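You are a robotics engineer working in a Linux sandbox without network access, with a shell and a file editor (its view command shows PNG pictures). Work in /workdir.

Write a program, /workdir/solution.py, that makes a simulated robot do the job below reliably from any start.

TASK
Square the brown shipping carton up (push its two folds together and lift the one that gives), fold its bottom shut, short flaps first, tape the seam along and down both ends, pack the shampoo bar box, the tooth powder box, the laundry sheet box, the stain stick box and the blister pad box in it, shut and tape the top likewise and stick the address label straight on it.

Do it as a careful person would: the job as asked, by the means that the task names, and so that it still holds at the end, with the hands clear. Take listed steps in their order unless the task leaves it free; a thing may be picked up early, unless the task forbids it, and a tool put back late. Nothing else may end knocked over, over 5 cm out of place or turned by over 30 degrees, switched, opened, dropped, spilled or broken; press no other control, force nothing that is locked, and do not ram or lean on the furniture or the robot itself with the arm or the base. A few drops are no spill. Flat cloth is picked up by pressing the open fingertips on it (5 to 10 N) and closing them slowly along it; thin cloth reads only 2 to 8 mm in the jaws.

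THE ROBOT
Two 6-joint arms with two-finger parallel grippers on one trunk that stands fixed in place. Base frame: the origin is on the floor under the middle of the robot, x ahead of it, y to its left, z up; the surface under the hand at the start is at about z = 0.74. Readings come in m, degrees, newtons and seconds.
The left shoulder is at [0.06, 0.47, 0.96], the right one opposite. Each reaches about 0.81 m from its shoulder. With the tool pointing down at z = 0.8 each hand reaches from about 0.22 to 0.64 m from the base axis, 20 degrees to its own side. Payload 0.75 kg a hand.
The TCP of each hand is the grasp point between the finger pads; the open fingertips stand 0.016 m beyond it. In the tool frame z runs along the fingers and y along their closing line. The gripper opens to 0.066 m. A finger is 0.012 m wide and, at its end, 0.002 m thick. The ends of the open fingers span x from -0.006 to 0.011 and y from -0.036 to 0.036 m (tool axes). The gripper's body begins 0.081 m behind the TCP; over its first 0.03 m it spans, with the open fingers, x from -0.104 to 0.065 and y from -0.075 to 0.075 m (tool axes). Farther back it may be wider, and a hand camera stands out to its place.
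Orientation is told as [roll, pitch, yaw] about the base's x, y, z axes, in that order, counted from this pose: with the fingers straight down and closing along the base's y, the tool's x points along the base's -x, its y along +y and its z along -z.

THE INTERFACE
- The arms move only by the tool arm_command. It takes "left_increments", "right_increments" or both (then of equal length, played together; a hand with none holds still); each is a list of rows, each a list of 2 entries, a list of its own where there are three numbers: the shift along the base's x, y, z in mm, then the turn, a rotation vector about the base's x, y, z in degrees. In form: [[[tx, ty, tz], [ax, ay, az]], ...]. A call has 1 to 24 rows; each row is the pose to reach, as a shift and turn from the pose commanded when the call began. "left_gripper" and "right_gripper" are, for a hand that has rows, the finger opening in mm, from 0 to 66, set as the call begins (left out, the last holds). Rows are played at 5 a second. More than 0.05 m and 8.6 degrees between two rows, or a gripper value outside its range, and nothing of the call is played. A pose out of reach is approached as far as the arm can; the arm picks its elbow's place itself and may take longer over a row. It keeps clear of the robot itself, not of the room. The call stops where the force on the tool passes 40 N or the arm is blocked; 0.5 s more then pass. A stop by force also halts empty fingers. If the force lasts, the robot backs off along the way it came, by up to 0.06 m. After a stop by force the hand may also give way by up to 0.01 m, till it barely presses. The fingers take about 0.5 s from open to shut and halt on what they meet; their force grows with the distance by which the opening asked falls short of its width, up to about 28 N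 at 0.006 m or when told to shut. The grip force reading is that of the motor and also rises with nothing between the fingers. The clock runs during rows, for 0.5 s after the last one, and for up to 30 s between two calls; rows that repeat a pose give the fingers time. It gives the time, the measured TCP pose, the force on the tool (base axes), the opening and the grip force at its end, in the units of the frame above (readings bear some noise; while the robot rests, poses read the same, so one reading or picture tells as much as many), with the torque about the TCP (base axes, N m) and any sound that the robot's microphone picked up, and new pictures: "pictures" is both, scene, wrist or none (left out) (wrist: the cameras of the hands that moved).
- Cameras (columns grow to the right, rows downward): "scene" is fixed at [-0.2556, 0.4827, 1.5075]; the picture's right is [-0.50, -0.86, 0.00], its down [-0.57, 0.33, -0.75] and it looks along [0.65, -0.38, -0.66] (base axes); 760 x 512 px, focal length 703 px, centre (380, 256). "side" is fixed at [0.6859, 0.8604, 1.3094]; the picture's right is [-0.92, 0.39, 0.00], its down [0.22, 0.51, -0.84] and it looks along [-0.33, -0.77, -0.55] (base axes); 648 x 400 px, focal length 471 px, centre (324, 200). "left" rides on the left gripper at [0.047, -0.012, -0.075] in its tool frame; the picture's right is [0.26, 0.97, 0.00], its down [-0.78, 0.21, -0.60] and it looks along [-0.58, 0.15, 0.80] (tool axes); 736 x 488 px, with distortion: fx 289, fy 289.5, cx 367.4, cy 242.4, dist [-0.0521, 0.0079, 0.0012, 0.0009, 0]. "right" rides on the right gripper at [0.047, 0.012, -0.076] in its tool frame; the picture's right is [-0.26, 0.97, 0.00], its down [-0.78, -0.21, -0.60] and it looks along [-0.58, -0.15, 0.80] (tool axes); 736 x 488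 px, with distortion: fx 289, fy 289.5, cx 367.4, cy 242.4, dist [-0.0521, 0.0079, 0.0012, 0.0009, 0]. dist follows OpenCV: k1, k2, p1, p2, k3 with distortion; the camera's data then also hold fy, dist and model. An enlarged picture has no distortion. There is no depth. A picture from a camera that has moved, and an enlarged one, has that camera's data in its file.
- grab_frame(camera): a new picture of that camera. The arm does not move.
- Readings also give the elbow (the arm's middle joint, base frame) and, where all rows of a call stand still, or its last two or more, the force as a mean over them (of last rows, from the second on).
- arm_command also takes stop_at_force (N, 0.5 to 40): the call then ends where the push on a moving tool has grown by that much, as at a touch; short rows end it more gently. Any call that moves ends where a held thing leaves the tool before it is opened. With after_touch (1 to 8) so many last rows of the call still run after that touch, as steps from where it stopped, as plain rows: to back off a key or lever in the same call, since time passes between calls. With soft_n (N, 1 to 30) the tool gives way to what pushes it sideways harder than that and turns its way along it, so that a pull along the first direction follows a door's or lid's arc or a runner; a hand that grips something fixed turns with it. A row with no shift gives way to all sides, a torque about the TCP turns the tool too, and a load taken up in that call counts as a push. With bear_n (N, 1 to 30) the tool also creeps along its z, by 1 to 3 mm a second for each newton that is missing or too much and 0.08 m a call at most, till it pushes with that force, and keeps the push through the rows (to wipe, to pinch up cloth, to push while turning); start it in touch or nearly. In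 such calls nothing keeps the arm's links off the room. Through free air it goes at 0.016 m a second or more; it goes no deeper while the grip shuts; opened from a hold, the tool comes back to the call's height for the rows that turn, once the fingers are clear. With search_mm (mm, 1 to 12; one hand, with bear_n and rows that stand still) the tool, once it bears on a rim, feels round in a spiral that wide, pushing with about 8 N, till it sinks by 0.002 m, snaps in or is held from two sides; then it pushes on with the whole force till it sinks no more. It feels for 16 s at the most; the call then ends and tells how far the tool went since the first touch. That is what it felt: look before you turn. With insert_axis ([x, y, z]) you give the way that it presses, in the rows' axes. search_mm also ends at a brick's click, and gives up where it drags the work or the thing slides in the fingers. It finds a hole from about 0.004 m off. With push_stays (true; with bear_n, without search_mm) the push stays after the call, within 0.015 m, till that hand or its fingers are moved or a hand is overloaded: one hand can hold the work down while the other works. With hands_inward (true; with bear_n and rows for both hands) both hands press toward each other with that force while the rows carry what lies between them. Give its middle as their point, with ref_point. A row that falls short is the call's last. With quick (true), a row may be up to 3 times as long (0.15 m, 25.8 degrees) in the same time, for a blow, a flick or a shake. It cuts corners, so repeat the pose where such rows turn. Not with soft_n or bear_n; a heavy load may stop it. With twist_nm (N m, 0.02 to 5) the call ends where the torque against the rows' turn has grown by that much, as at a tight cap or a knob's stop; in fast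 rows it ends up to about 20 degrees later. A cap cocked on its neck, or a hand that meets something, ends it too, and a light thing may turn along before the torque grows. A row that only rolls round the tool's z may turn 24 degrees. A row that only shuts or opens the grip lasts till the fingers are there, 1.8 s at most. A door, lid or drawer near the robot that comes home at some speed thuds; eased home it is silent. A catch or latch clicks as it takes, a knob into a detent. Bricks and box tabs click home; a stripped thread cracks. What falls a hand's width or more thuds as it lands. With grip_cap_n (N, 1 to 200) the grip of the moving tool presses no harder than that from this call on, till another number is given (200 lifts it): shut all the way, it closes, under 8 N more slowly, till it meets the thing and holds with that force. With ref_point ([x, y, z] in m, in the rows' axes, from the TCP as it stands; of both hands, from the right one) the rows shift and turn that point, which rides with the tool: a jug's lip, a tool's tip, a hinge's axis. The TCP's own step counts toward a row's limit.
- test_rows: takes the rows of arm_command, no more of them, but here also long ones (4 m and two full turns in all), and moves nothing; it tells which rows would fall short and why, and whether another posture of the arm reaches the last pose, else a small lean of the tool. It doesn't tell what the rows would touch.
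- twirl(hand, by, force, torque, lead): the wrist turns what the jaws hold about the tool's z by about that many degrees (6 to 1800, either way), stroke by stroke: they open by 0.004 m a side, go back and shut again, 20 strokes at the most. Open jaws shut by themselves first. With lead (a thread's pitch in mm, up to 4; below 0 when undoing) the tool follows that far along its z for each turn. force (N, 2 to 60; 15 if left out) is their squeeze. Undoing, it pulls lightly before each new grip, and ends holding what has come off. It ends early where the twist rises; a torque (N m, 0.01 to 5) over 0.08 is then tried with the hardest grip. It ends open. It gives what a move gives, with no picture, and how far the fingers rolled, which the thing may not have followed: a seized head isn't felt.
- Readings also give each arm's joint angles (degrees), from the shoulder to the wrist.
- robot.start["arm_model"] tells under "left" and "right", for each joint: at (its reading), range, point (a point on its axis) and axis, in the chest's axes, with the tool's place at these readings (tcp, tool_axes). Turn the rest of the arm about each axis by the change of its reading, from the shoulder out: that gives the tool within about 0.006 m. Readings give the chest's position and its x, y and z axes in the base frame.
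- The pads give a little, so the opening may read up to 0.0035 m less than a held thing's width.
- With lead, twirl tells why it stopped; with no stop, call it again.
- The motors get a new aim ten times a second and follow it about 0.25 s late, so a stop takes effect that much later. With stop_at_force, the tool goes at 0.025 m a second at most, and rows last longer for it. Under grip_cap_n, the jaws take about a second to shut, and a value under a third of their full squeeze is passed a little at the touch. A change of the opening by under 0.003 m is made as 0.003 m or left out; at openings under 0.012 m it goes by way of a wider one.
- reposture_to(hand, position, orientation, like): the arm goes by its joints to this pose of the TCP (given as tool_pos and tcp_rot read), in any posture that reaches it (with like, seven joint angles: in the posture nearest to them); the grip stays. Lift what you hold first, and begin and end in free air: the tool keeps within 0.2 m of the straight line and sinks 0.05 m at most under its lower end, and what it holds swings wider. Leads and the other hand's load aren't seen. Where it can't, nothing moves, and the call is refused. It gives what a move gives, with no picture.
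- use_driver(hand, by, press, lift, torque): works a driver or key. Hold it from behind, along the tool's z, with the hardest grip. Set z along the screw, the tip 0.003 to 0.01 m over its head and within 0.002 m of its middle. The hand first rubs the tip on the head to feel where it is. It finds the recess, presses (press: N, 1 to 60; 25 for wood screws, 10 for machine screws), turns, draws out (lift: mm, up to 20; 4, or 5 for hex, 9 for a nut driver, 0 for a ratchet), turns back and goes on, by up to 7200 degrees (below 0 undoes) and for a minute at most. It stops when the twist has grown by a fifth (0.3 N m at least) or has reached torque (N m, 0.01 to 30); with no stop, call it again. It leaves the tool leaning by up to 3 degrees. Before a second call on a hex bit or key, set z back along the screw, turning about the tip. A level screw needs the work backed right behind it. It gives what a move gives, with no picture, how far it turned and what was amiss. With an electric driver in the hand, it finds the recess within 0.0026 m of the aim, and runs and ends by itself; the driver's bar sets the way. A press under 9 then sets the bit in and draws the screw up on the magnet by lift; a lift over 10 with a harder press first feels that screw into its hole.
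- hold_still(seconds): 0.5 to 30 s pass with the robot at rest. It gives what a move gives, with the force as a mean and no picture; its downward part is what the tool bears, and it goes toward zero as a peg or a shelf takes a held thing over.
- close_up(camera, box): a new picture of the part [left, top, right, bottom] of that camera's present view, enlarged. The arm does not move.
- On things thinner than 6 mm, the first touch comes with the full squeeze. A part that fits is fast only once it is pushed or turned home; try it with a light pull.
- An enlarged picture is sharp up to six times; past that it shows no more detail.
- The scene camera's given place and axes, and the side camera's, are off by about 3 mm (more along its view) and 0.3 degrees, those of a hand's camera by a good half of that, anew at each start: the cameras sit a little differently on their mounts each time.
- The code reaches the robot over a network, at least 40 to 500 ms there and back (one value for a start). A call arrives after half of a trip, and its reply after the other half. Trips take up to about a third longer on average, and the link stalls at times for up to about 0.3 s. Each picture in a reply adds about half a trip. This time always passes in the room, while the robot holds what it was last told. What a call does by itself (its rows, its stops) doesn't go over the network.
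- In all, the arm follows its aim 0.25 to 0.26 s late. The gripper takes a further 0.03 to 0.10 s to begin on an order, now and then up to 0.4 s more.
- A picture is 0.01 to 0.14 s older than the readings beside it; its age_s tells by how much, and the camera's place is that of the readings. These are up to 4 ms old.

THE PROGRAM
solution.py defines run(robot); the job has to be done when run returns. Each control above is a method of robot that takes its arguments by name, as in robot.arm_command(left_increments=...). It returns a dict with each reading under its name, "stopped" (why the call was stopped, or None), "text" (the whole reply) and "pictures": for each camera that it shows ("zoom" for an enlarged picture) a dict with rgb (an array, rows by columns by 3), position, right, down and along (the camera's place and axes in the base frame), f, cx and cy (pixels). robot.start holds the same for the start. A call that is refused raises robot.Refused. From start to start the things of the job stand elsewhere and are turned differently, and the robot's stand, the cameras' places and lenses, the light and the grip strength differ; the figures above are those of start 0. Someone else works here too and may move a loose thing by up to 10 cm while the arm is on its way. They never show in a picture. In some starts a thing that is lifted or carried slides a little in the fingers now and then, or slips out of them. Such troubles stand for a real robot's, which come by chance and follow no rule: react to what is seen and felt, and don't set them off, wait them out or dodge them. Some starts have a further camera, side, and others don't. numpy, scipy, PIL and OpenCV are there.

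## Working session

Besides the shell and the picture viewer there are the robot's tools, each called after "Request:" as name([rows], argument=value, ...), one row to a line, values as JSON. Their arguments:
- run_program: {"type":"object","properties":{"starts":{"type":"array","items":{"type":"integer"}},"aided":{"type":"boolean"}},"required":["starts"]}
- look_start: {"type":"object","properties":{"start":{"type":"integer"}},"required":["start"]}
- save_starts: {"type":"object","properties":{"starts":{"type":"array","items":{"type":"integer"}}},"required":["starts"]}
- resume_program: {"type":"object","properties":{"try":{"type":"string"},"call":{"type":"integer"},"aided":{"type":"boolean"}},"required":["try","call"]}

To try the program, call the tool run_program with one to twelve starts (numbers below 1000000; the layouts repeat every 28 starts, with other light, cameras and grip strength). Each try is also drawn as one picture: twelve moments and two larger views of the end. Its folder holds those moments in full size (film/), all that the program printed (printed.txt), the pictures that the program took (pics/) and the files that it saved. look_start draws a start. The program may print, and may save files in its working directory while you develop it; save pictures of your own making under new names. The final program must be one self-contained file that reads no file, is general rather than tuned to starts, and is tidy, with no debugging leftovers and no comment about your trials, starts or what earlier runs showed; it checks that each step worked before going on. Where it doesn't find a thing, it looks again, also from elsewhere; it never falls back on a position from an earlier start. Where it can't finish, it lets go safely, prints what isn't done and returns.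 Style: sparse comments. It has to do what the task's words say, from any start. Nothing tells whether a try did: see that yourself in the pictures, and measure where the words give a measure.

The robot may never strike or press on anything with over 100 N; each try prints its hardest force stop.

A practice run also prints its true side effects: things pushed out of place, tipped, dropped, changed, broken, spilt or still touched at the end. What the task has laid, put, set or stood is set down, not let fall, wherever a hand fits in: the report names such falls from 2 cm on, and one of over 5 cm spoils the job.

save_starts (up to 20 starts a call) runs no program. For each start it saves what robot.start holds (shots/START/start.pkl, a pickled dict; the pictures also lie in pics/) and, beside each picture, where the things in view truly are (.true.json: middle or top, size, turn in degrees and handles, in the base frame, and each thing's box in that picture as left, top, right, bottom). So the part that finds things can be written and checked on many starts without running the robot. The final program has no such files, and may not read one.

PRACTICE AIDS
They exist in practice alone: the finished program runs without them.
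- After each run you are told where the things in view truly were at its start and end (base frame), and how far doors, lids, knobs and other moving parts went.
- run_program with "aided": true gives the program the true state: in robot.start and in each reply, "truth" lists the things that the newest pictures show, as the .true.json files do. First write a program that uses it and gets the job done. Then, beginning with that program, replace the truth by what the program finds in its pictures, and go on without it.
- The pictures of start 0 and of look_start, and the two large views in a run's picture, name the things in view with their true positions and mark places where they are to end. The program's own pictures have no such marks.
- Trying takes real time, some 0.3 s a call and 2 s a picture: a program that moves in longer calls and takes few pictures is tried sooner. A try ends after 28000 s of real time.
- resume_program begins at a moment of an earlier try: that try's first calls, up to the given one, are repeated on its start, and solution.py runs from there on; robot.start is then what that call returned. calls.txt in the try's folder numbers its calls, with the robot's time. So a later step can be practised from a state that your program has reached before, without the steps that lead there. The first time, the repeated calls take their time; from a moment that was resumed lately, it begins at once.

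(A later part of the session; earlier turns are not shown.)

Request:
run_program(starts=[54817,249364,118605], aided=true)

```text
start 54817: the program ran to its end; ended at 263 s after 196 calls; force stops 0; side effects: none; picture: runs/072_start54817/film.png
truly, at the start (base frame, m): brown shipping carton middle [0.431, 0.182, 0.742], turned -86.0 degrees; shampoo bar box middle [0.391, 0.42, 0.757], turned -93.0 degrees; brown shipping carton inside top [0.386, 0.179, 0.828], turned -86.0 degrees; tooth powder box middle [0.41, 0.576, 0.758], turned -131.0 degrees; laundry sheet box middle [0.574, 0.414, 0.755], turned -89.0 degrees; stain stick box middle [0.691, 0.47, 0.756], turned -165.0 degrees; blister pad box middle [0.696, 0.264, 0.753], turned 68.0 degrees; address label middle [0.635, -0.369, 0.815], turned -74.0 degrees; brown shipping carton back bottom flap middle [0.349, 0.006, 0.752], turned to 0.0 degrees (shut 90.0, open 0.0); brown shipping carton back wall middle [0.442, 0.012, 0.752], turned to 178.0 degrees (shut 90.0, open 0.0); brown shipping carton front bottom flap middle [0.337, 0.175, 0.742], turned to 0.0 degrees (shut 90.0, open 0.0); brown shipping carton left bottom flap middle [0.338, 0.211, 0.749], turned to 0.0 degrees (shut 90.0, open 0.0); brown shipping carton left wall middle [0.428, 0.217, 0.749], turned to 2.0 degrees (shut 90.0, open 0.0); brown shipping carton back top flap middle [0.536, 0.019, 0.752], turned to 0.0 degrees (shut 90.0, open 0.0); brown shipping carton left top flap middle [0.518, 0.223, 0.749], turned to 0.0 degrees (shut 90.0, open 0.0); brown shipping carton front top flap middle [0.524, 0.188, 0.742], turned to 0.0 degrees (shut 90.0, open 0.0)
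truly, at the end (base frame, m): brown shipping carton middle [0.431, 0.193, 0.746], turned -87.0 degrees; shampoo bar box middle [0.391, 0.42, 0.757], turned -93.0 degrees; brown shipping carton inside top [0.387, 0.188, 0.833], turned -87.0 degrees; tooth powder box middle [0.41, 0.576, 0.758], turned -131.0 degrees; laundry sheet box middle [0.574, 0.414, 0.755], turned -89.0 degrees; stain stick box middle [0.691, 0.47, 0.756], turned -165.0 degrees; blister pad box middle [0.696, 0.264, 0.753], turned 68.0 degrees; address label middle [0.635, -0.369, 0.815], turned -74.0 degrees; brown shipping carton left top flap middle [0.519, 0.233, 0.754], turned to -0.0 degrees (shut 90.0, open 0.0); brown shipping carton left wall middle [0.429, 0.228, 0.754], turned to 2.0 degrees (shut 90.0, open 0.0); brown shipping carton front top flap middle [0.525, 0.198, 0.746], turned to 0.0 degrees (shut 90.0, open 0.0); brown shipping carton left bottom flap middle [0.34, 0.224, 0.754], turned to 0.0 degrees (shut 90.0, open 0.0); brown shipping carton back bottom flap middle [0.346, 0.019, 0.75], turned to 0.1 degrees (shut 90.0, open 0.0); brown shipping carton front bottom flap middle [0.337, 0.189, 0.746], turned to -0.0 degrees (shut 90.0, open 0.0); red tape gun middle [0.561, -0.117, 0.772], turned 47.0 degrees; brown shipping carton back wall middle [0.44, 0.024, 0.75], turned to 178.0 degrees (shut 90.0, open 0.0)
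truly, parts that move: brown shipping carton back bottom flap turns from 90 (shut) to 0 (open) degrees: 0 at the start, 0 to 0.1 on the way, 0.1 at the end; brown shipping carton back wall turns from 90 (shut) to 0 (open) degrees: 178 at the start, 178 to 178 on the way, 178 at the end; brown shipping carton front bottom flap turns from 90 (shut) to 0 (open) degrees: 0 at the start, 0 to 0 on the way, -0 at the end; brown shipping carton left bottom flap turns from 90 (shut) to 0 (open) degrees: 0 at the start, 0 to 0 on the way, 0 at the end; brown shipping carton left wall turns from 90 (shut) to 0 (open) degrees: 2 at the start, 2 to 2 on the way, 2 at the end; brown shipping carton back top flap turns from 90 (shut) to 0 (open) degrees: 0 at the start, 0 to 0.4 on the way, 0.4 at the end; brown shipping carton left top flap turns from 90 (shut) to 0 (open) degrees: 0 at the start, 0 to 0 on the way, -0 at the end; brown shipping carton front top flap turns from 90 (shut) to 0 (open) degrees: 0 at the start, 0 to 0 on the way, 0 at the end
Gave up: the tape gun is not to be seen where it should be. Not done: flip 1; make room; square the carton up; stand it on end

start 249364: the program ran to its end; ended at 421 s after 266 calls; force stops 5, the hardest at 48 N; side effects: none; picture: runs/072_start249364/film.png
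truly, at the start (base frame, m): brown shipping carton middle [0.403, 0.055, 0.742], turned -90.0 degrees; shampoo bar box middle [0.269, 0.313, 0.757], turned 33.0 degrees; brown shipping carton inside top [0.358, 0.055, 0.828], turned -90.0 degrees; tooth powder box middle [0.503, 0.239, 0.758], turned 34.0 degrees; laundry sheet box middle [0.577, 0.371, 0.755], turned -22.0 degrees; stain stick box middle [0.44, 0.406, 0.756], turned 2.0 degrees; blister pad box middle [0.603, -0.06, 0.753], turned 166.0 degrees; address label middle [0.513, -0.48, 0.815], turned -90.0 degrees; brown shipping carton back bottom flap middle [0.309, -0.115, 0.752], turned to 0.0 degrees (shut 90.0, open 0.0); brown shipping carton right bottom flap middle [0.313, -0.15, 0.745], turned to -0.0 degrees (shut 90.0, open 0.0); brown shipping carton back wall middle [0.403, -0.115, 0.752], turned to 178.0 degrees (shut 90.0, open 0.0); brown shipping carton front bottom flap middle [0.309, 0.055, 0.742], turned to 0.0 degrees (shut 90.0, open 0.0); brown shipping carton left bottom flap middle [0.313, 0.09, 0.749], turned to 0.0 degrees (shut 90.0, open 0.0); brown shipping carton right wall middle [0.403, -0.15, 0.745], turned to 2.0 degrees (shut 90.0, open 0.0); brown shipping carton left wall middle [0.403, 0.09, 0.749], turned to 2.0 degrees (shut 90.0, open 0.0); brown shipping carton left top flap middle [0.493, 0.09, 0.749], turned to 0.0 degrees (shut 90.0, open 0.0)
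truly, at the end (base frame, m): brown shipping carton middle [0.403, 0.055, 0.742], turned -90.0 degrees; shampoo bar box middle [0.269, 0.313, 0.757], turned 33.0 degrees; brown shipping carton inside top [0.358, 0.055, 0.828], turned -90.0 degrees; tooth powder box middle [0.503, 0.239, 0.758], turned 34.0 degrees; laundry sheet box middle [0.577, 0.371, 0.755], turned -22.0 degrees; stain stick box middle [0.44, 0.406, 0.756], turned 2.0 degrees; blister pad box middle [0.603, -0.06, 0.753], turned 166.0 degrees; address label middle [0.513, -0.48, 0.815], turned -90.0 degrees; red tape gun middle [0.413, -0.345, 0.769], turned 10.0 degrees; label feeder middle [0.539, -0.48, 0.777], turned -90.0 degrees; brown shipping carton right bottom flap middle [0.313, -0.15, 0.745], turned to 0.1 degrees (shut 90.0, open 0.0); brown shipping carton right wall middle [0.403, -0.15, 0.745], turned to 2.0 degrees (shut 90.0, open 0.0); brown shipping carton back bottom flap middle [0.309, -0.115, 0.752], turned to 0.0 degrees (shut 90.0, open 0.0); brown shipping carton back wall middle [0.403, -0.115, 0.752], turned to 178.0 degrees (shut 90.0, open 0.0); brown shipping carton right top flap middle [0.493, -0.15, 0.745], turned to -0.0 degrees (shut 90.0, open 0.0); brown shipping carton back top flap middle [0.497, -0.115, 0.751], turned to 0.4 degrees (shut 90.0, open 0.0)
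truly, parts that move: brown shipping carton back bottom flap turns from 90 (shut) to 0 (open) degrees: 0 at the start, 0 to 0 on the way, 0 at the end; brown shipping carton right bottom flap turns from 90 (shut) to 0 (open) degrees: -0 at the start, -0 to 0.1 on the way, 0.1 at the end; brown shipping carton back wall turns from 90 (shut) to 0 (open) degrees: 178 at the start, 178 to 178 on the way, 178 at the end; brown shipping carton front bottom flap turns from 90 (shut) to 0 (open) degrees: 0 at the start, 0 to 0 on the way, 0 at the end; brown shipping carton left bottom flap turns from 90 (shut) to 0 (open) degrees: 0 at the start, 0 to 0 on the way, 0 at the end; brown shipping carton right wall turns from 90 (shut) to 0 (open) degrees: 2 at the start, 2 to 2 on the way, 2 at the end; brown shipping carton left wall turns from 90 (shut) to 0 (open) degrees: 2 at the start, 2 to 2 on the way, 2 at the end; brown shipping carton left top flap turns from 90 (shut) to 0 (open) degrees: 0 at the start, 0 to 0.2 on the way, 0.2 at the end
Gave up: the arms were stopped: stopped in row 13 (right hand): the force on the tool passed its limit at 41 N (the readings are from after the stop); the commanded pose is now the measured one. Not done: flip 1; make room; square the carton up; stand it on end

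start 118605: the program ran to its end; ended at 494 s after 284 calls; force stops 0; side effects: none; picture: runs/072_start118605/film.png
truly, at the start (base frame, m): brown shipping carton middle [0.453, 0.155, 0.742], turned -90.0 degrees; shampoo bar box middle [0.405, 0.389, 0.757], turned 78.0 degrees; brown shipping carton inside top [0.408, 0.155, 0.828], turned -90.0 degrees; tooth powder box middle [0.633, 0.398, 0.758], turned 109.0 degrees; laundry sheet box middle [0.67, 0.177, 0.755], turned 175.0 degrees; stain stick box middle [0.621, 0.054, 0.756], turned 87.0 degrees; blister pad box middle [0.679, 0.301, 0.753], turned -1.0 degrees; address label middle [0.563, -0.38, 0.815], turned -90.0 degrees; brown shipping carton back bottom flap middle [0.359, -0.015, 0.752], turned to 0.0 degrees (shut 90.0, open 0.0); brown shipping carton right bottom flap middle [0.363, -0.05, 0.745], turned to -0.0 degrees (shut 90.0, open 0.0); brown shipping carton back wall middle [0.453, -0.015, 0.752], turned to 178.0 degrees (shut 90.0, open 0.0); brown shipping carton right wall middle [0.453, -0.05, 0.745], turned to 2.0 degrees (shut 90.0, open 0.0); brown shipping carton front bottom flap middle [0.359, 0.155, 0.742], turned to 0.0 degrees (shut 90.0, open 0.0); brown shipping carton left bottom flap middle [0.363, 0.19, 0.749], turned to 0.0 degrees (shut 90.0, open 0.0); brown shipping carton left wall middle [0.453, 0.19, 0.749], turned to 2.0 degrees (shut 90.0, open 0.0); brown shipping carton left top flap middle [0.543, 0.19, 0.749], turned to 0.0 degrees (shut 90.0, open 0.0)
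truly, at the end (base frame, m): brown shipping carton middle [0.287, 0.021, 0.876], turned -89.0 degrees; shampoo bar box middle [0.405, 0.389, 0.757], turned 78.0 degrees; brown shipping carton inside top [0.374, 0.022, 0.921], turned -89.0 degrees; tooth powder box middle [0.633, 0.398, 0.758], turned 109.0 degrees; laundry sheet box middle [0.67, 0.177, 0.755], turned 175.0 degrees; stain stick box middle [0.477, 0.523, 0.756], turned -149.0 degrees; blister pad box middle [0.679, 0.301, 0.753], turned -1.0 degrees; address label middle [0.563, -0.38, 0.815], turned -90.0 degrees; brown shipping carton right bottom flap middle [0.372, -0.124, 0.966], turned to 0.3 degrees (shut 90.0, open 0.0); brown shipping carton left bottom flap middle [0.369, 0.12, 0.966], turned to -0.3 degrees (shut 90.0, open 0.0); brown shipping carton right wall middle [0.372, -0.124, 0.876], turned to 73.1 degrees (shut 90.0, open 0.0); brown shipping carton left wall middle [0.369, 0.119, 0.876], turned to 73.1 degrees (shut 90.0, open 0.0); brown shipping carton front bottom flap middle [0.288, 0.021, 0.97], turned to 1.0 degrees (shut 90.0, open 0.0); brown shipping carton back bottom flap middle [0.453, -0.026, 0.97], turned to 1.2 degrees (shut 90.0, open 0.0); brown shipping carton right top flap middle [0.372, -0.123, 0.787], turned to 1.4 degrees (shut 90.0, open 0.0); brown shipping carton left top flap middle [0.369, 0.119, 0.787], turned to 0.0 degrees (shut 90.0, open 0.0)
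truly, parts that move: brown shipping carton back bottom flap turns from 90 (shut) to 0 (open) degrees: 0 at the start, -9.3 to 1.5 on the way, 1.2 at the end; brown shipping carton right bottom flap turns from 90 (shut) to 0 (open) degrees: -0 at the start, -0 to 0.3 on the way, 0.3 at the end; brown shipping carton back wall turns from 90 (shut) to 0 (open) degrees: 178 at the start, 45 to 178 on the way, 106.9 at the end; brown shipping carton right wall turns from 90 (shut) to 0 (open) degrees: 2 at the start, 2 to 135 on the way, 73.1 at the end; brown shipping carton front bottom flap turns from 90 (shut) to 0 (open) degrees: 0 at the start, 0 to 1.1 on the way, 1 at the end; brown shipping carton left bottom flap turns from 90 (shut) to 0 (open) degrees: 0 at the start, -0.3 to 0 on the way, -0.3 at the end; brown shipping carton left wall turns from 90 (shut) to 0 (open) degrees: 2 at the start, 2 to 135 on the way, 73.1 at the end; brown shipping carton left top flap turns from 90 (shut) to 0 (open) degrees: 0 at the start, 0 to 0 on the way, 0 at the end
```

```bash
cd /workdir; ls; ls runs | tail -5; ls runs/072; cat build.sh; wc -l src/*
```

```text
__pycache__
build.sh
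exp
old
pics
runs
shots
solution.py
src
start0
tools
view
071_start249364
071_start54817
072_start118605
072_start249364
072_start54817
#!/bin/bash
# usage: build.sh exp/file.py  (dev build)
cd /workdir; for f in src/*.py exp/dev.py "$@"; do cat $f; echo; echo; done > solution.py; python3 -m py_compile solution.py
   130 src/a_base.py
   190 src/b_arm.py
    91 src/c_cam.py
   121 src/d_robot.py
   142 src/e_fit.py
   165 src/f_things.py
    71 src/f_things2.py
    68 src/g_calib.py
   135 src/h_watch.py
   175 src/i_boxes.py
   201 src/j_square.py
    82 src/k_fold.py
   214 src/l_tape.py
    68 src/m_turn.py
   159 src/n_pack.py
   103 src/o_job.py
  2115 totalls: cannot access 'runs/072': No such file or directory
```

```bash
cd /workdir; cat src/a_base.py src/b_arm.py src/c_cam.py
```

```text
"""Erects a flat carton, tapes its bottom, packs five boxes, tapes its top and labels it."""
from contextlib import suppress
from functools import cached_property, partial
from itertools import cycle, islice

import cv2
import numpy as np
from scipy.spatial import cKDTree
from scipy.spatial.transform import Rotation

X, Y, Z = np.eye(3)
TOOL0 = np.diag([-1.0, 1.0, -1.0])
HANDS = ("left", "right")
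TABLE = 0.74


def vec(*a):
    return np.array(a, float)


def unit(v):
    v = np.asarray(v, float)
    return v / (np.linalg.norm(v) + 1e-12)


def norm(v):
    return float(np.linalg.norm(v))


def grid(*axes):
    return np.stack(np.meshgrid(*axes, indexing="ij"), -1).reshape(-1, len(axes))


def sincos(degrees):
    return np.sin(np.radians(degrees)), np.cos(np.radians(degrees))


def rot(axis, degrees):
    return from_rotvec(unit(axis) * degrees)


def rotvec(R):
    return Rotation.from_matrix(R).as_rotvec(degrees=True)


def from_rotvec(v):
    return cv2.Rodrigues(np.radians(np.array(v, float)))[0]


def wrap(a, period=360.0):
    return (a + period / 2) % period - period / 2


def heading(v):
    return float(np.degrees(np.arctan2(v[1], v[0])))


def toward(azimuth, dip=0.0):
    a, d = np.radians([azimuth, dip])
    return vec(np.cos(a) * np.cos(d), np.sin(a) * np.cos(d), -np.sin(d))


class Pose:
    def __init__(self, p, R=None):
        self.p = np.array(p, float)
        self.R = np.eye(3) if R is None else np.array(R, float)

    @property
    def yaw(self):
        return heading(self.R[:, 0])

    def __matmul__(self, o):
        if isinstance(o, Pose):
            return Pose(self.p + self.R @ o.p, self.R @ o.R)
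        return np.asarray(o, float) @ self.R.T + self.p

    def inv(self):
        return Pose(-self.R.T @ self.p, self.R.T)

    def moved(self, d):
        return Pose(self.p + d, self.R)

    def turned(self, axis, degrees, about=None):
        R = rot(axis, degrees)
        c = self.p if about is None else np.asarray(about, float)
        return Pose(c + R @ (self.p - c), R @ self.R)

    def blend(self, o, s):
        return Pose(self.p + s * (o.p - self.p), from_rotvec(s * rotvec(o.R @ self.R.T)) @ self.R)

    def gap(self, o):
        return norm(o.p - self.p), norm(rotvec(o.R @ self.R.T))


def level(x, y, z, yaw):
    return Pose((x, y, z), rot(Z, yaw))


def aim(fingers, closing):
    """Tool axes with z along `fingers` and y as near to `closing` as can be."""
    z = unit(fingers)
    y = unit(np.asarray(closing, float) - z * np.dot(closing, z))
    return np.column_stack([np.cross(y, z), y, z])


def from_rpy(rpy):
    return Rotation.from_euler("xyz", rpy, degrees=True).as_matrix() @ TOOL0


def to_rpy(R):
    return Rotation.from_matrix(R @ TOOL0).as_euler("xyz", degrees=True)


class Block:
    """A cuboid."""

    CORNERS = grid(*[(-0.5, 0.5)] * 3)

    def __init__(self, pose, size):
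        self.pose, self.size = pose if isinstance(pose, Pose) else Pose(pose), np.array(size, float)

    def at(self, frame):
        return Block(frame @ self.pose, self.size)

    def distance(self, points):
        d = np.abs((points - self.pose.p) @ self.pose.R) - self.size / 2
        return np.linalg.norm(np.maximum(d, 0), axis=-1) + np.minimum(d.max(-1), 0)

    def corners(self):
        return self.pose @ (self.CORNERS * self.size)
class Chain:
    """One arm's kinematics, taken from the robot's own description."""

    def __init__(self, model, chest):
        keep = [0, 1, 3, 4, 5, 6]
        self.at = np.array(model["at"])[keep]
        self.range = np.array(model["range"])[keep]
        self.point = np.array(model["point"])[keep] + chest
        self.axis = np.array([unit(a) for a in np.array(model["axis"])[keep]])
        self.tool = Pose(np.array(model["tcp"]) + chest, Rotation.from_matrix(np.array(model["tool_axes"]).T).as_matrix())
        self.shoulder, elbow, wrist = self.point[1], self.point[2], self.point[4]
        self.upper, self.fore, self.hand = norm(elbow - self.shoulder), norm(wrist - elbow), norm(self.tool.p - wrist)
        self.side = self.axis[0][2]
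        self.crank = np.degrees(np.arccos((elbow - self.shoulder)[2] / self.upper))
        self.crank *= np.sign(np.dot(elbow - self.shoulder, toward(self.side * self.at[0])))
        self.crank -= self.at[1]

    def solve(self, pose, near=None):
        """Joint angles for a tool pose and their margin to the limits (degrees; below 0: out of reach)."""
        w = pose.p - self.hand * pose.R[:, 2] - self.shoulder
        azimuth, d = heading(w), norm(w)
        c = (d * d - self.upper ** 2 - self.fore ** 2) / (2 * self.upper * self.fore)
        bend = np.degrees(np.arccos(np.clip(c, -1, 0.99)))
        lean = np.degrees(np.arctan2(np.hypot(w[0], w[1]), w[2]))
        lean -= np.degrees(np.arctan2(self.fore * np.sin(np.radians(bend)), self.upper + self.fore * np.cos(np.radians(bend))))
        local = (rot(Z, azimuth) @ rot(Y, lean + bend)).T @ pose.R
        b = np.degrees(np.arccos(np.clip(local[2, 2], -1, 1)))
        a = heading(local[:, 2])
        if near is not None and b < 1.5:
            a, b = self.side * near[3], b * np.cos(np.radians(a - self.side * near[3]))
        best = None
        for roll, pitch in ((a, b), (wrap(a + 180), -b)):
            spin = heading(((rot(Z, roll) @ rot(Y, pitch)).T @ local)[:, 0])
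            q = vec(self.side * azimuth, lean - self.crank, bend + self.crank, self.side * roll, pitch, self.side * spin)
            if near is not None:
                q[[3, 5]] = near[[3, 5]] + wrap(q[[3, 5]] - near[[3, 5]])
            cost = -pitch if near is None else np.abs(q - near)[3:].sum()
            if best is None or cost < best[0]:
                best = cost, q
        q = best[1]
        margin = min((q - self.range[:, 0]).min(), (self.range[:, 1] - q).min(), (self.upper + self.fore - d) * 400)
        return q, margin

    def links(self, q):
        """A point and the axis of each joint, and the tool pose."""
        p, R, points, axes = vec(0, 0, 0), np.eye(3), [], []
        for k in range(6):
            points.append(p + R @ self.point[k])
            axes.append(R @ self.axis[k])
            R = R @ rot(self.axis[k], q[k] - self.at[k])
            p = points[k] - R @ self.point[k]
        return np.array(points), np.array(axes), Pose(p, R) @ self.tool

    def forward(self, q):
        return self.links(q)[2]

    def jacobian(self, q):
        points, axes, tool = self.links(q)
        return np.vstack([np.cross(axes, tool.p - points).T, axes.T])

    def torques(self, q, loads=()):
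        """Joint torques of the arm's own weight and of loads (force, place in the tool frame)."""
        points, axes, tool = self.links(q)
        forces = [(1, -7.8 * Z, (points[1] + points[2]) / 2), (2, -8.8 * Z, (points[2] + points[4]) / 2), (5, -7.8 * Z, tool @ vec(0, 0, -0.1))]
        forces += [(5, f, tool @ p) for f, p in loads]
        return sum((np.cross(p - points, f) * axes).sum(1) * (np.arange(6) <= last) for last, f, p in forces)


BODY = np.vstack([grid((-0.018, 0.018), np.linspace(-0.076, 0.076, 5), (-0.075, -0.1)), grid([-0.104], (-0.022, 0.022), [-0.095]),
                  grid([-0.113], (-0.022, 0.022), [-0.118]), grid([-0.075], (-0.022, 0.022), (-0.09, -0.138)),
                  grid([0.064], (-0.022, 0.022), (-0.072, -0.095)), grid((-0.035, 0.035), (-0.035, 0.035), (-0.15, -0.21))])
PLATFORM = Block((-0.2, 0, 0.44), (0.76, 1.6, 0.8))


def fingers(jaws):
    shape = ((0.006, 0.002, 0.016), (0.011, 0.012, -0.01), (0.02, 0.022, -0.035))
    return np.array([(0.002 + sx * x, sy * (jaws / 2 + y), z) for sy in (-1, 1) for sx in (-1, 1) for x, y, z in shape])


def hand(azimuth, dip, roll=0.0):
    """Tool axes for fingers pointing that way. Roll 0: jaws level, the hand's high side up; 180: down."""
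    z = toward(azimuth, dip)
    return rot(z, roll) @ aim(z, toward(azimuth + 90))


def tip_at(p, R, x=0.0025, y=0.0):
    return Pose(p - R @ vec(x, y, 0.016), R)


class Arm:
    """Turns true tool poses into commands that make up for sag, joint friction and encoder offsets."""

    FRICTION = vec(0.15, 0.22, 0.33, 0.22, 0.18, 0.14)
    LOADED_FRICTION = vec(0, 0.08, 0.02, 0, 0, 0)
    SAG = vec(0.85, 0.15, 0.14, 0.62, 0.35, 1.0)
    FLEX = vec(0, 0.03, 0.1, 0.5, 0.1, 0)

    def __init__(self, name, start):
        self.name = name
        self.chain = Chain(start["arm_model"][name], np.array(start["chest position"], float))
        self.foot = Block(self.chain.shoulder - 0.07 * Z, (0.2, 0.16, 0.12))
        self.offset, self.drift, self.bias, self.way = np.zeros((4, 6))
        self.push, self.point = vec(0, 0, 0), vec(0, 0, 0.016)
        self.empty()
        self.read(start)
        self.resume()

    def read(self, reply):
        self.told = Pose(reply[self.name + "_tool_pos"], from_rpy(reply[self.name + "_tcp_rot"]))
        self.q = self.chain.solve(self.told, np.delete(reply[self.name + "_joint angles"], 2))[0]
        self.width, self.force = reply[self.name + "_gripper_width"], np.array(reply[self.name + "_ft_force"], float)

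    def empty(self):
        self.cargo, self.load, self.held = None, [], []

    def strain(self, q):
        return self.chain.torques(q, self.load + [(-self.push, self.point)])

    def true_joints(self, q):
        return q + self.offset + self.FLEX * self.strain(q)

    @property
    def pose(self):
        return self.chain.forward(self.true_joints(self.q))

    def let_be(self):
        """Take the place where the tool stands as its goal."""
        self.goal, self.aim = self.pose, self.q.copy()

    def resume(self):
        """Start anew from the command that holds the arm where it is."""
        self.let_be()
        self.sent, self.unsure = self.chain.forward(self.q - self.SAG * self.strain(self.q) - self.drift), True

    def make_sure(self):
        """That command is known only to within the joints' friction. The first free move shows the rest."""
        if self.unsure:
            meant = self.chain.forward(self.aim)
            self.sent, self.unsure = Pose(self.sent.p + self.told.p - meant.p, self.told.R @ meant.R.T @ self.sent.R), False

    def command(self, pose):
        q = self.chain.solve(pose, self.aim + self.offset)[0] - self.offset
        weight = self.strain(q)
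        q -= self.FLEX * weight
        step = q - self.aim
        self.way = np.clip(self.way + step / 0.04, -1, 1)
        self.bias *= np.exp(-np.abs(step).max() / 40)
        self.goal, self.aim = pose, q
        band = self.FRICTION + self.LOADED_FRICTION * np.abs(weight)
        low, high = self.chain.range.T
        return self.chain.forward(np.clip(q - self.SAG * weight + band * self.way - self.drift - self.bias, low + 1, high - 1))

    def learn(self):
        """Put what the free arm is off by down to the model."""
        off = np.clip(self.q - self.aim, -1, 1)
        self.drift, self.bias = np.clip(self.drift + 0.35 * off, -1, 1), np.clip(self.bias + 0.65 * off, -1, 1)
        self.aim = self.q.copy()

    def ease(self, poses):
        """The least margin of these poses to the joints' limits and to a straight wrist (degrees)."""
        return min(min(margin, q[4] - 6) for q, margin in map(self.chain.solve, poses))

    def drawn_in(self, pose, margin=4):
        """The pose, brought toward the shoulder as far as it takes to reach it."""
        way = unit((self.chain.shoulder - pose.p) * (1, 1, 0))
        return next((p for p in (pose.moved(d * way) for d in np.arange(0, 0.2, 0.01)) if self.chain.solve(p)[1] > margin), pose)

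    def in_sight(self):
        """The corners of each finger and of what they hold, as the hand's camera has them before it."""
        shape = ((0.009, 0.006, 0.019), (0.014, 0.016, -0.01), (0.03, 0.029, -0.048))
        finger = np.array([(0.002 + sx * x, self.width / 2 + dy, z) for sx in (-1, 1) for x, y, z in shape for dy in (-0.003, y)])
        return [finger, finger * (1, -1, 1), *[Block(b.pose, b.size + 0.01).corners() for b in self.held]]

    def room(self, pose, jaws, blocks):
        """How far the hand, its load and the forearm stay from the blocks (m), and the joints from their limits (degrees)."""
        q, margin = self.chain.solve(pose)
        if margin < 0:
            return 0, margin
        joints = self.chain.links(q)[0]
        points = np.vstack([np.linspace(joints[4], joints[2], 6), pose @ np.vstack([BODY, fingers(jaws), *[b.corners() for b in self.held]])])
        gaps = np.min([b.distance(points) for b in [*blocks, PLATFORM, self.foot]], 0)
        return min(gaps[:6].min() - 0.04, gaps[6:].min(), points[6:6 + len(BODY), 2].min() - TABLE), min(margin, q[4] - 6)

    @property
    def tip(self):
        return self.pose @ self.point

    @property
    def lag(self):
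        return self.goal.p - self.pose.p
BARE, WHITE, BROWN, ORANGE, RED, YELLOW, GREEN, TEAL, BLUE, PINK, DARK, UNSEEN = range(12)
TABLE_COLOUR = vec(204, 188, 157)


def hue_chart():
    """The colour class by log(red / green) and log(blue / green), counted from the bare table's."""
    lines = [((0, 0), (0.015, -0.07)), ((-0.05, 0.12), (-0.1, 0.17)), ((0.15, -0.22), (0.22, -0.56)), ((0.33, -0.7), (0.45, -2.9)),
             ((0.75, -0.1), (1.4, -1.1)), ((0.04, -0.4), (0.12, -2.9)), ((-0.24, -0.07), (-1, -0.85)), ((-0.32, 0.13), (-1.9, 0.1)),
             ((-0.24, 0.3), (-1.2, 0.7)), ((0.2, 0.18), (0.5, 0.3))]
    tree = cKDTree(np.vstack([np.linspace(a, b, 60) for a, b in lines]))
    return (tree.query(grid(np.arange(-200, 200), np.arange(-300, 100)) / 100)[1] // 60).astype(np.uint8).reshape(400, 400)


HUES = hue_chart()


def weigh(*pairs):
    """Per colour class: how much it speaks for a thing or against it."""
    weights = np.zeros(12, np.float32)
    for kinds, weight in pairs:
        weights[np.array(kinds)] = weight
    return weights


class View:
    """A picture without distortion, with its camera."""

    def __init__(self, picture, name):
        self.name, self.rgb = name, np.asarray(picture["rgb"])
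        self.told = Pose(picture["position"], Rotation.from_matrix(np.column_stack([picture[k] for k in ("right", "down", "along")])).as_matrix())
        self.f, self.c = vec(picture["f"], picture.get("fy", picture["f"])), vec(picture["cx"], picture["cy"])
        self.size = vec(self.rgb.shape[1], self.rgb.shape[0])
        self.pose, self.slack, self.table, self.hidden = self.told, 5, TABLE_COLOUR, []
        if np.any(picture.get("dist")):
            K = np.array([[self.f[0], 0, self.c[0]], [0, self.f[1], self.c[1]], [0, 0, 1]])
            self.rgb = cv2.undistort(self.rgb, K, np.array(picture["dist"], float))

    def depth(self, points):
        return (points - self.pose.p) @ self.pose.R[:, 2]

    def steepness(self, points):
        d = self.pose.p - points
        return np.maximum(d[..., 2], 0) / np.linalg.norm(d, axis=-1)

    def project(self, points, pose=None):
        pose = pose or self.pose
        p = (np.asarray(points, float) - pose.p) @ pose.R
        return np.clip(p[..., :2] / np.maximum(p[..., 2:], 1e-4), -9, 9) * self.f + self.c

    def sample(self, image, pixels, outside=0, how=cv2.INTER_LINEAR):
        px = np.asarray(pixels, np.float32)
        flat = px.reshape(-1, px.shape[-2], 2)
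        got = cv2.remap(image, flat[..., 0], flat[..., 1], how, borderMode=cv2.BORDER_CONSTANT, borderValue=outside)
        return got.reshape(px.shape[:-1] + image.shape[2:])

    def kinds_at(self, points):
        return self.sample(self.kinds, self.project(points), UNSEEN, cv2.INTER_NEAREST)

    @cached_property
    def logs(self):
        return np.log(cv2.GaussianBlur(self.rgb.astype(np.float32), (0, 0), 0.6) + 4)

    @cached_property
    def colours(self):
        f = self.logs - np.log(self.table + 4).astype(np.float32)
        a, b = (np.clip(100 * (f[..., k] - f[..., 1]) + zero + 0.5, 0, 399).astype(int) for k, zero in ((0, 200), (2, 300)))
        kinds = HUES[a, b]
        dimmest = vec(-0.85, -0.7, -1.2, -1.2, -1.2, -1.1, -1.3, -1.1, -0.85, -1.1)
        return np.where(f.max(2) < dimmest[kinds], np.uint8(DARK), kinds)

    @cached_property
    def kinds(self):
        kinds = self.colours.copy()
        for points in self.hidden:
            cv2.fillConvexPoly(kinds, cv2.convexHull(self.project(points).astype(np.int32)), UNSEEN)
        return kinds


def table_colour(views):
    """The commonest pale colour on the table's plane."""
    spots = grid(np.arange(0.3, 0.66, 0.01), np.arange(-0.6, 0.6, 0.01), [TABLE])
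    f = np.vstack([v.sample(v.logs, v.project(spots)) for v in views])
    hue = f[:, [0, 2]] - f[:, 1:2]
    if np.sum(f[:, 1] > np.log(254)) > 0.1 * np.sum(f[:, 1] > 4.5):
        return 1.5 * TABLE_COLOUR
    pale = (f[:, 1] > 4.5) & (np.abs(hue - (0.07, -0.19)) < (0.11, 0.12)).all(1)
    if pale.sum() < 30:
        return views[0].table
    f, hue = f[pale], hue[pale]
    crowd = cKDTree(hue).query_ball_point(hue[::7], 0.02, return_length=True)
    return np.exp(np.median(f[np.abs(hue - hue[::7][crowd.argmax()]).max(1) < 0.03], 0)) - 4
```

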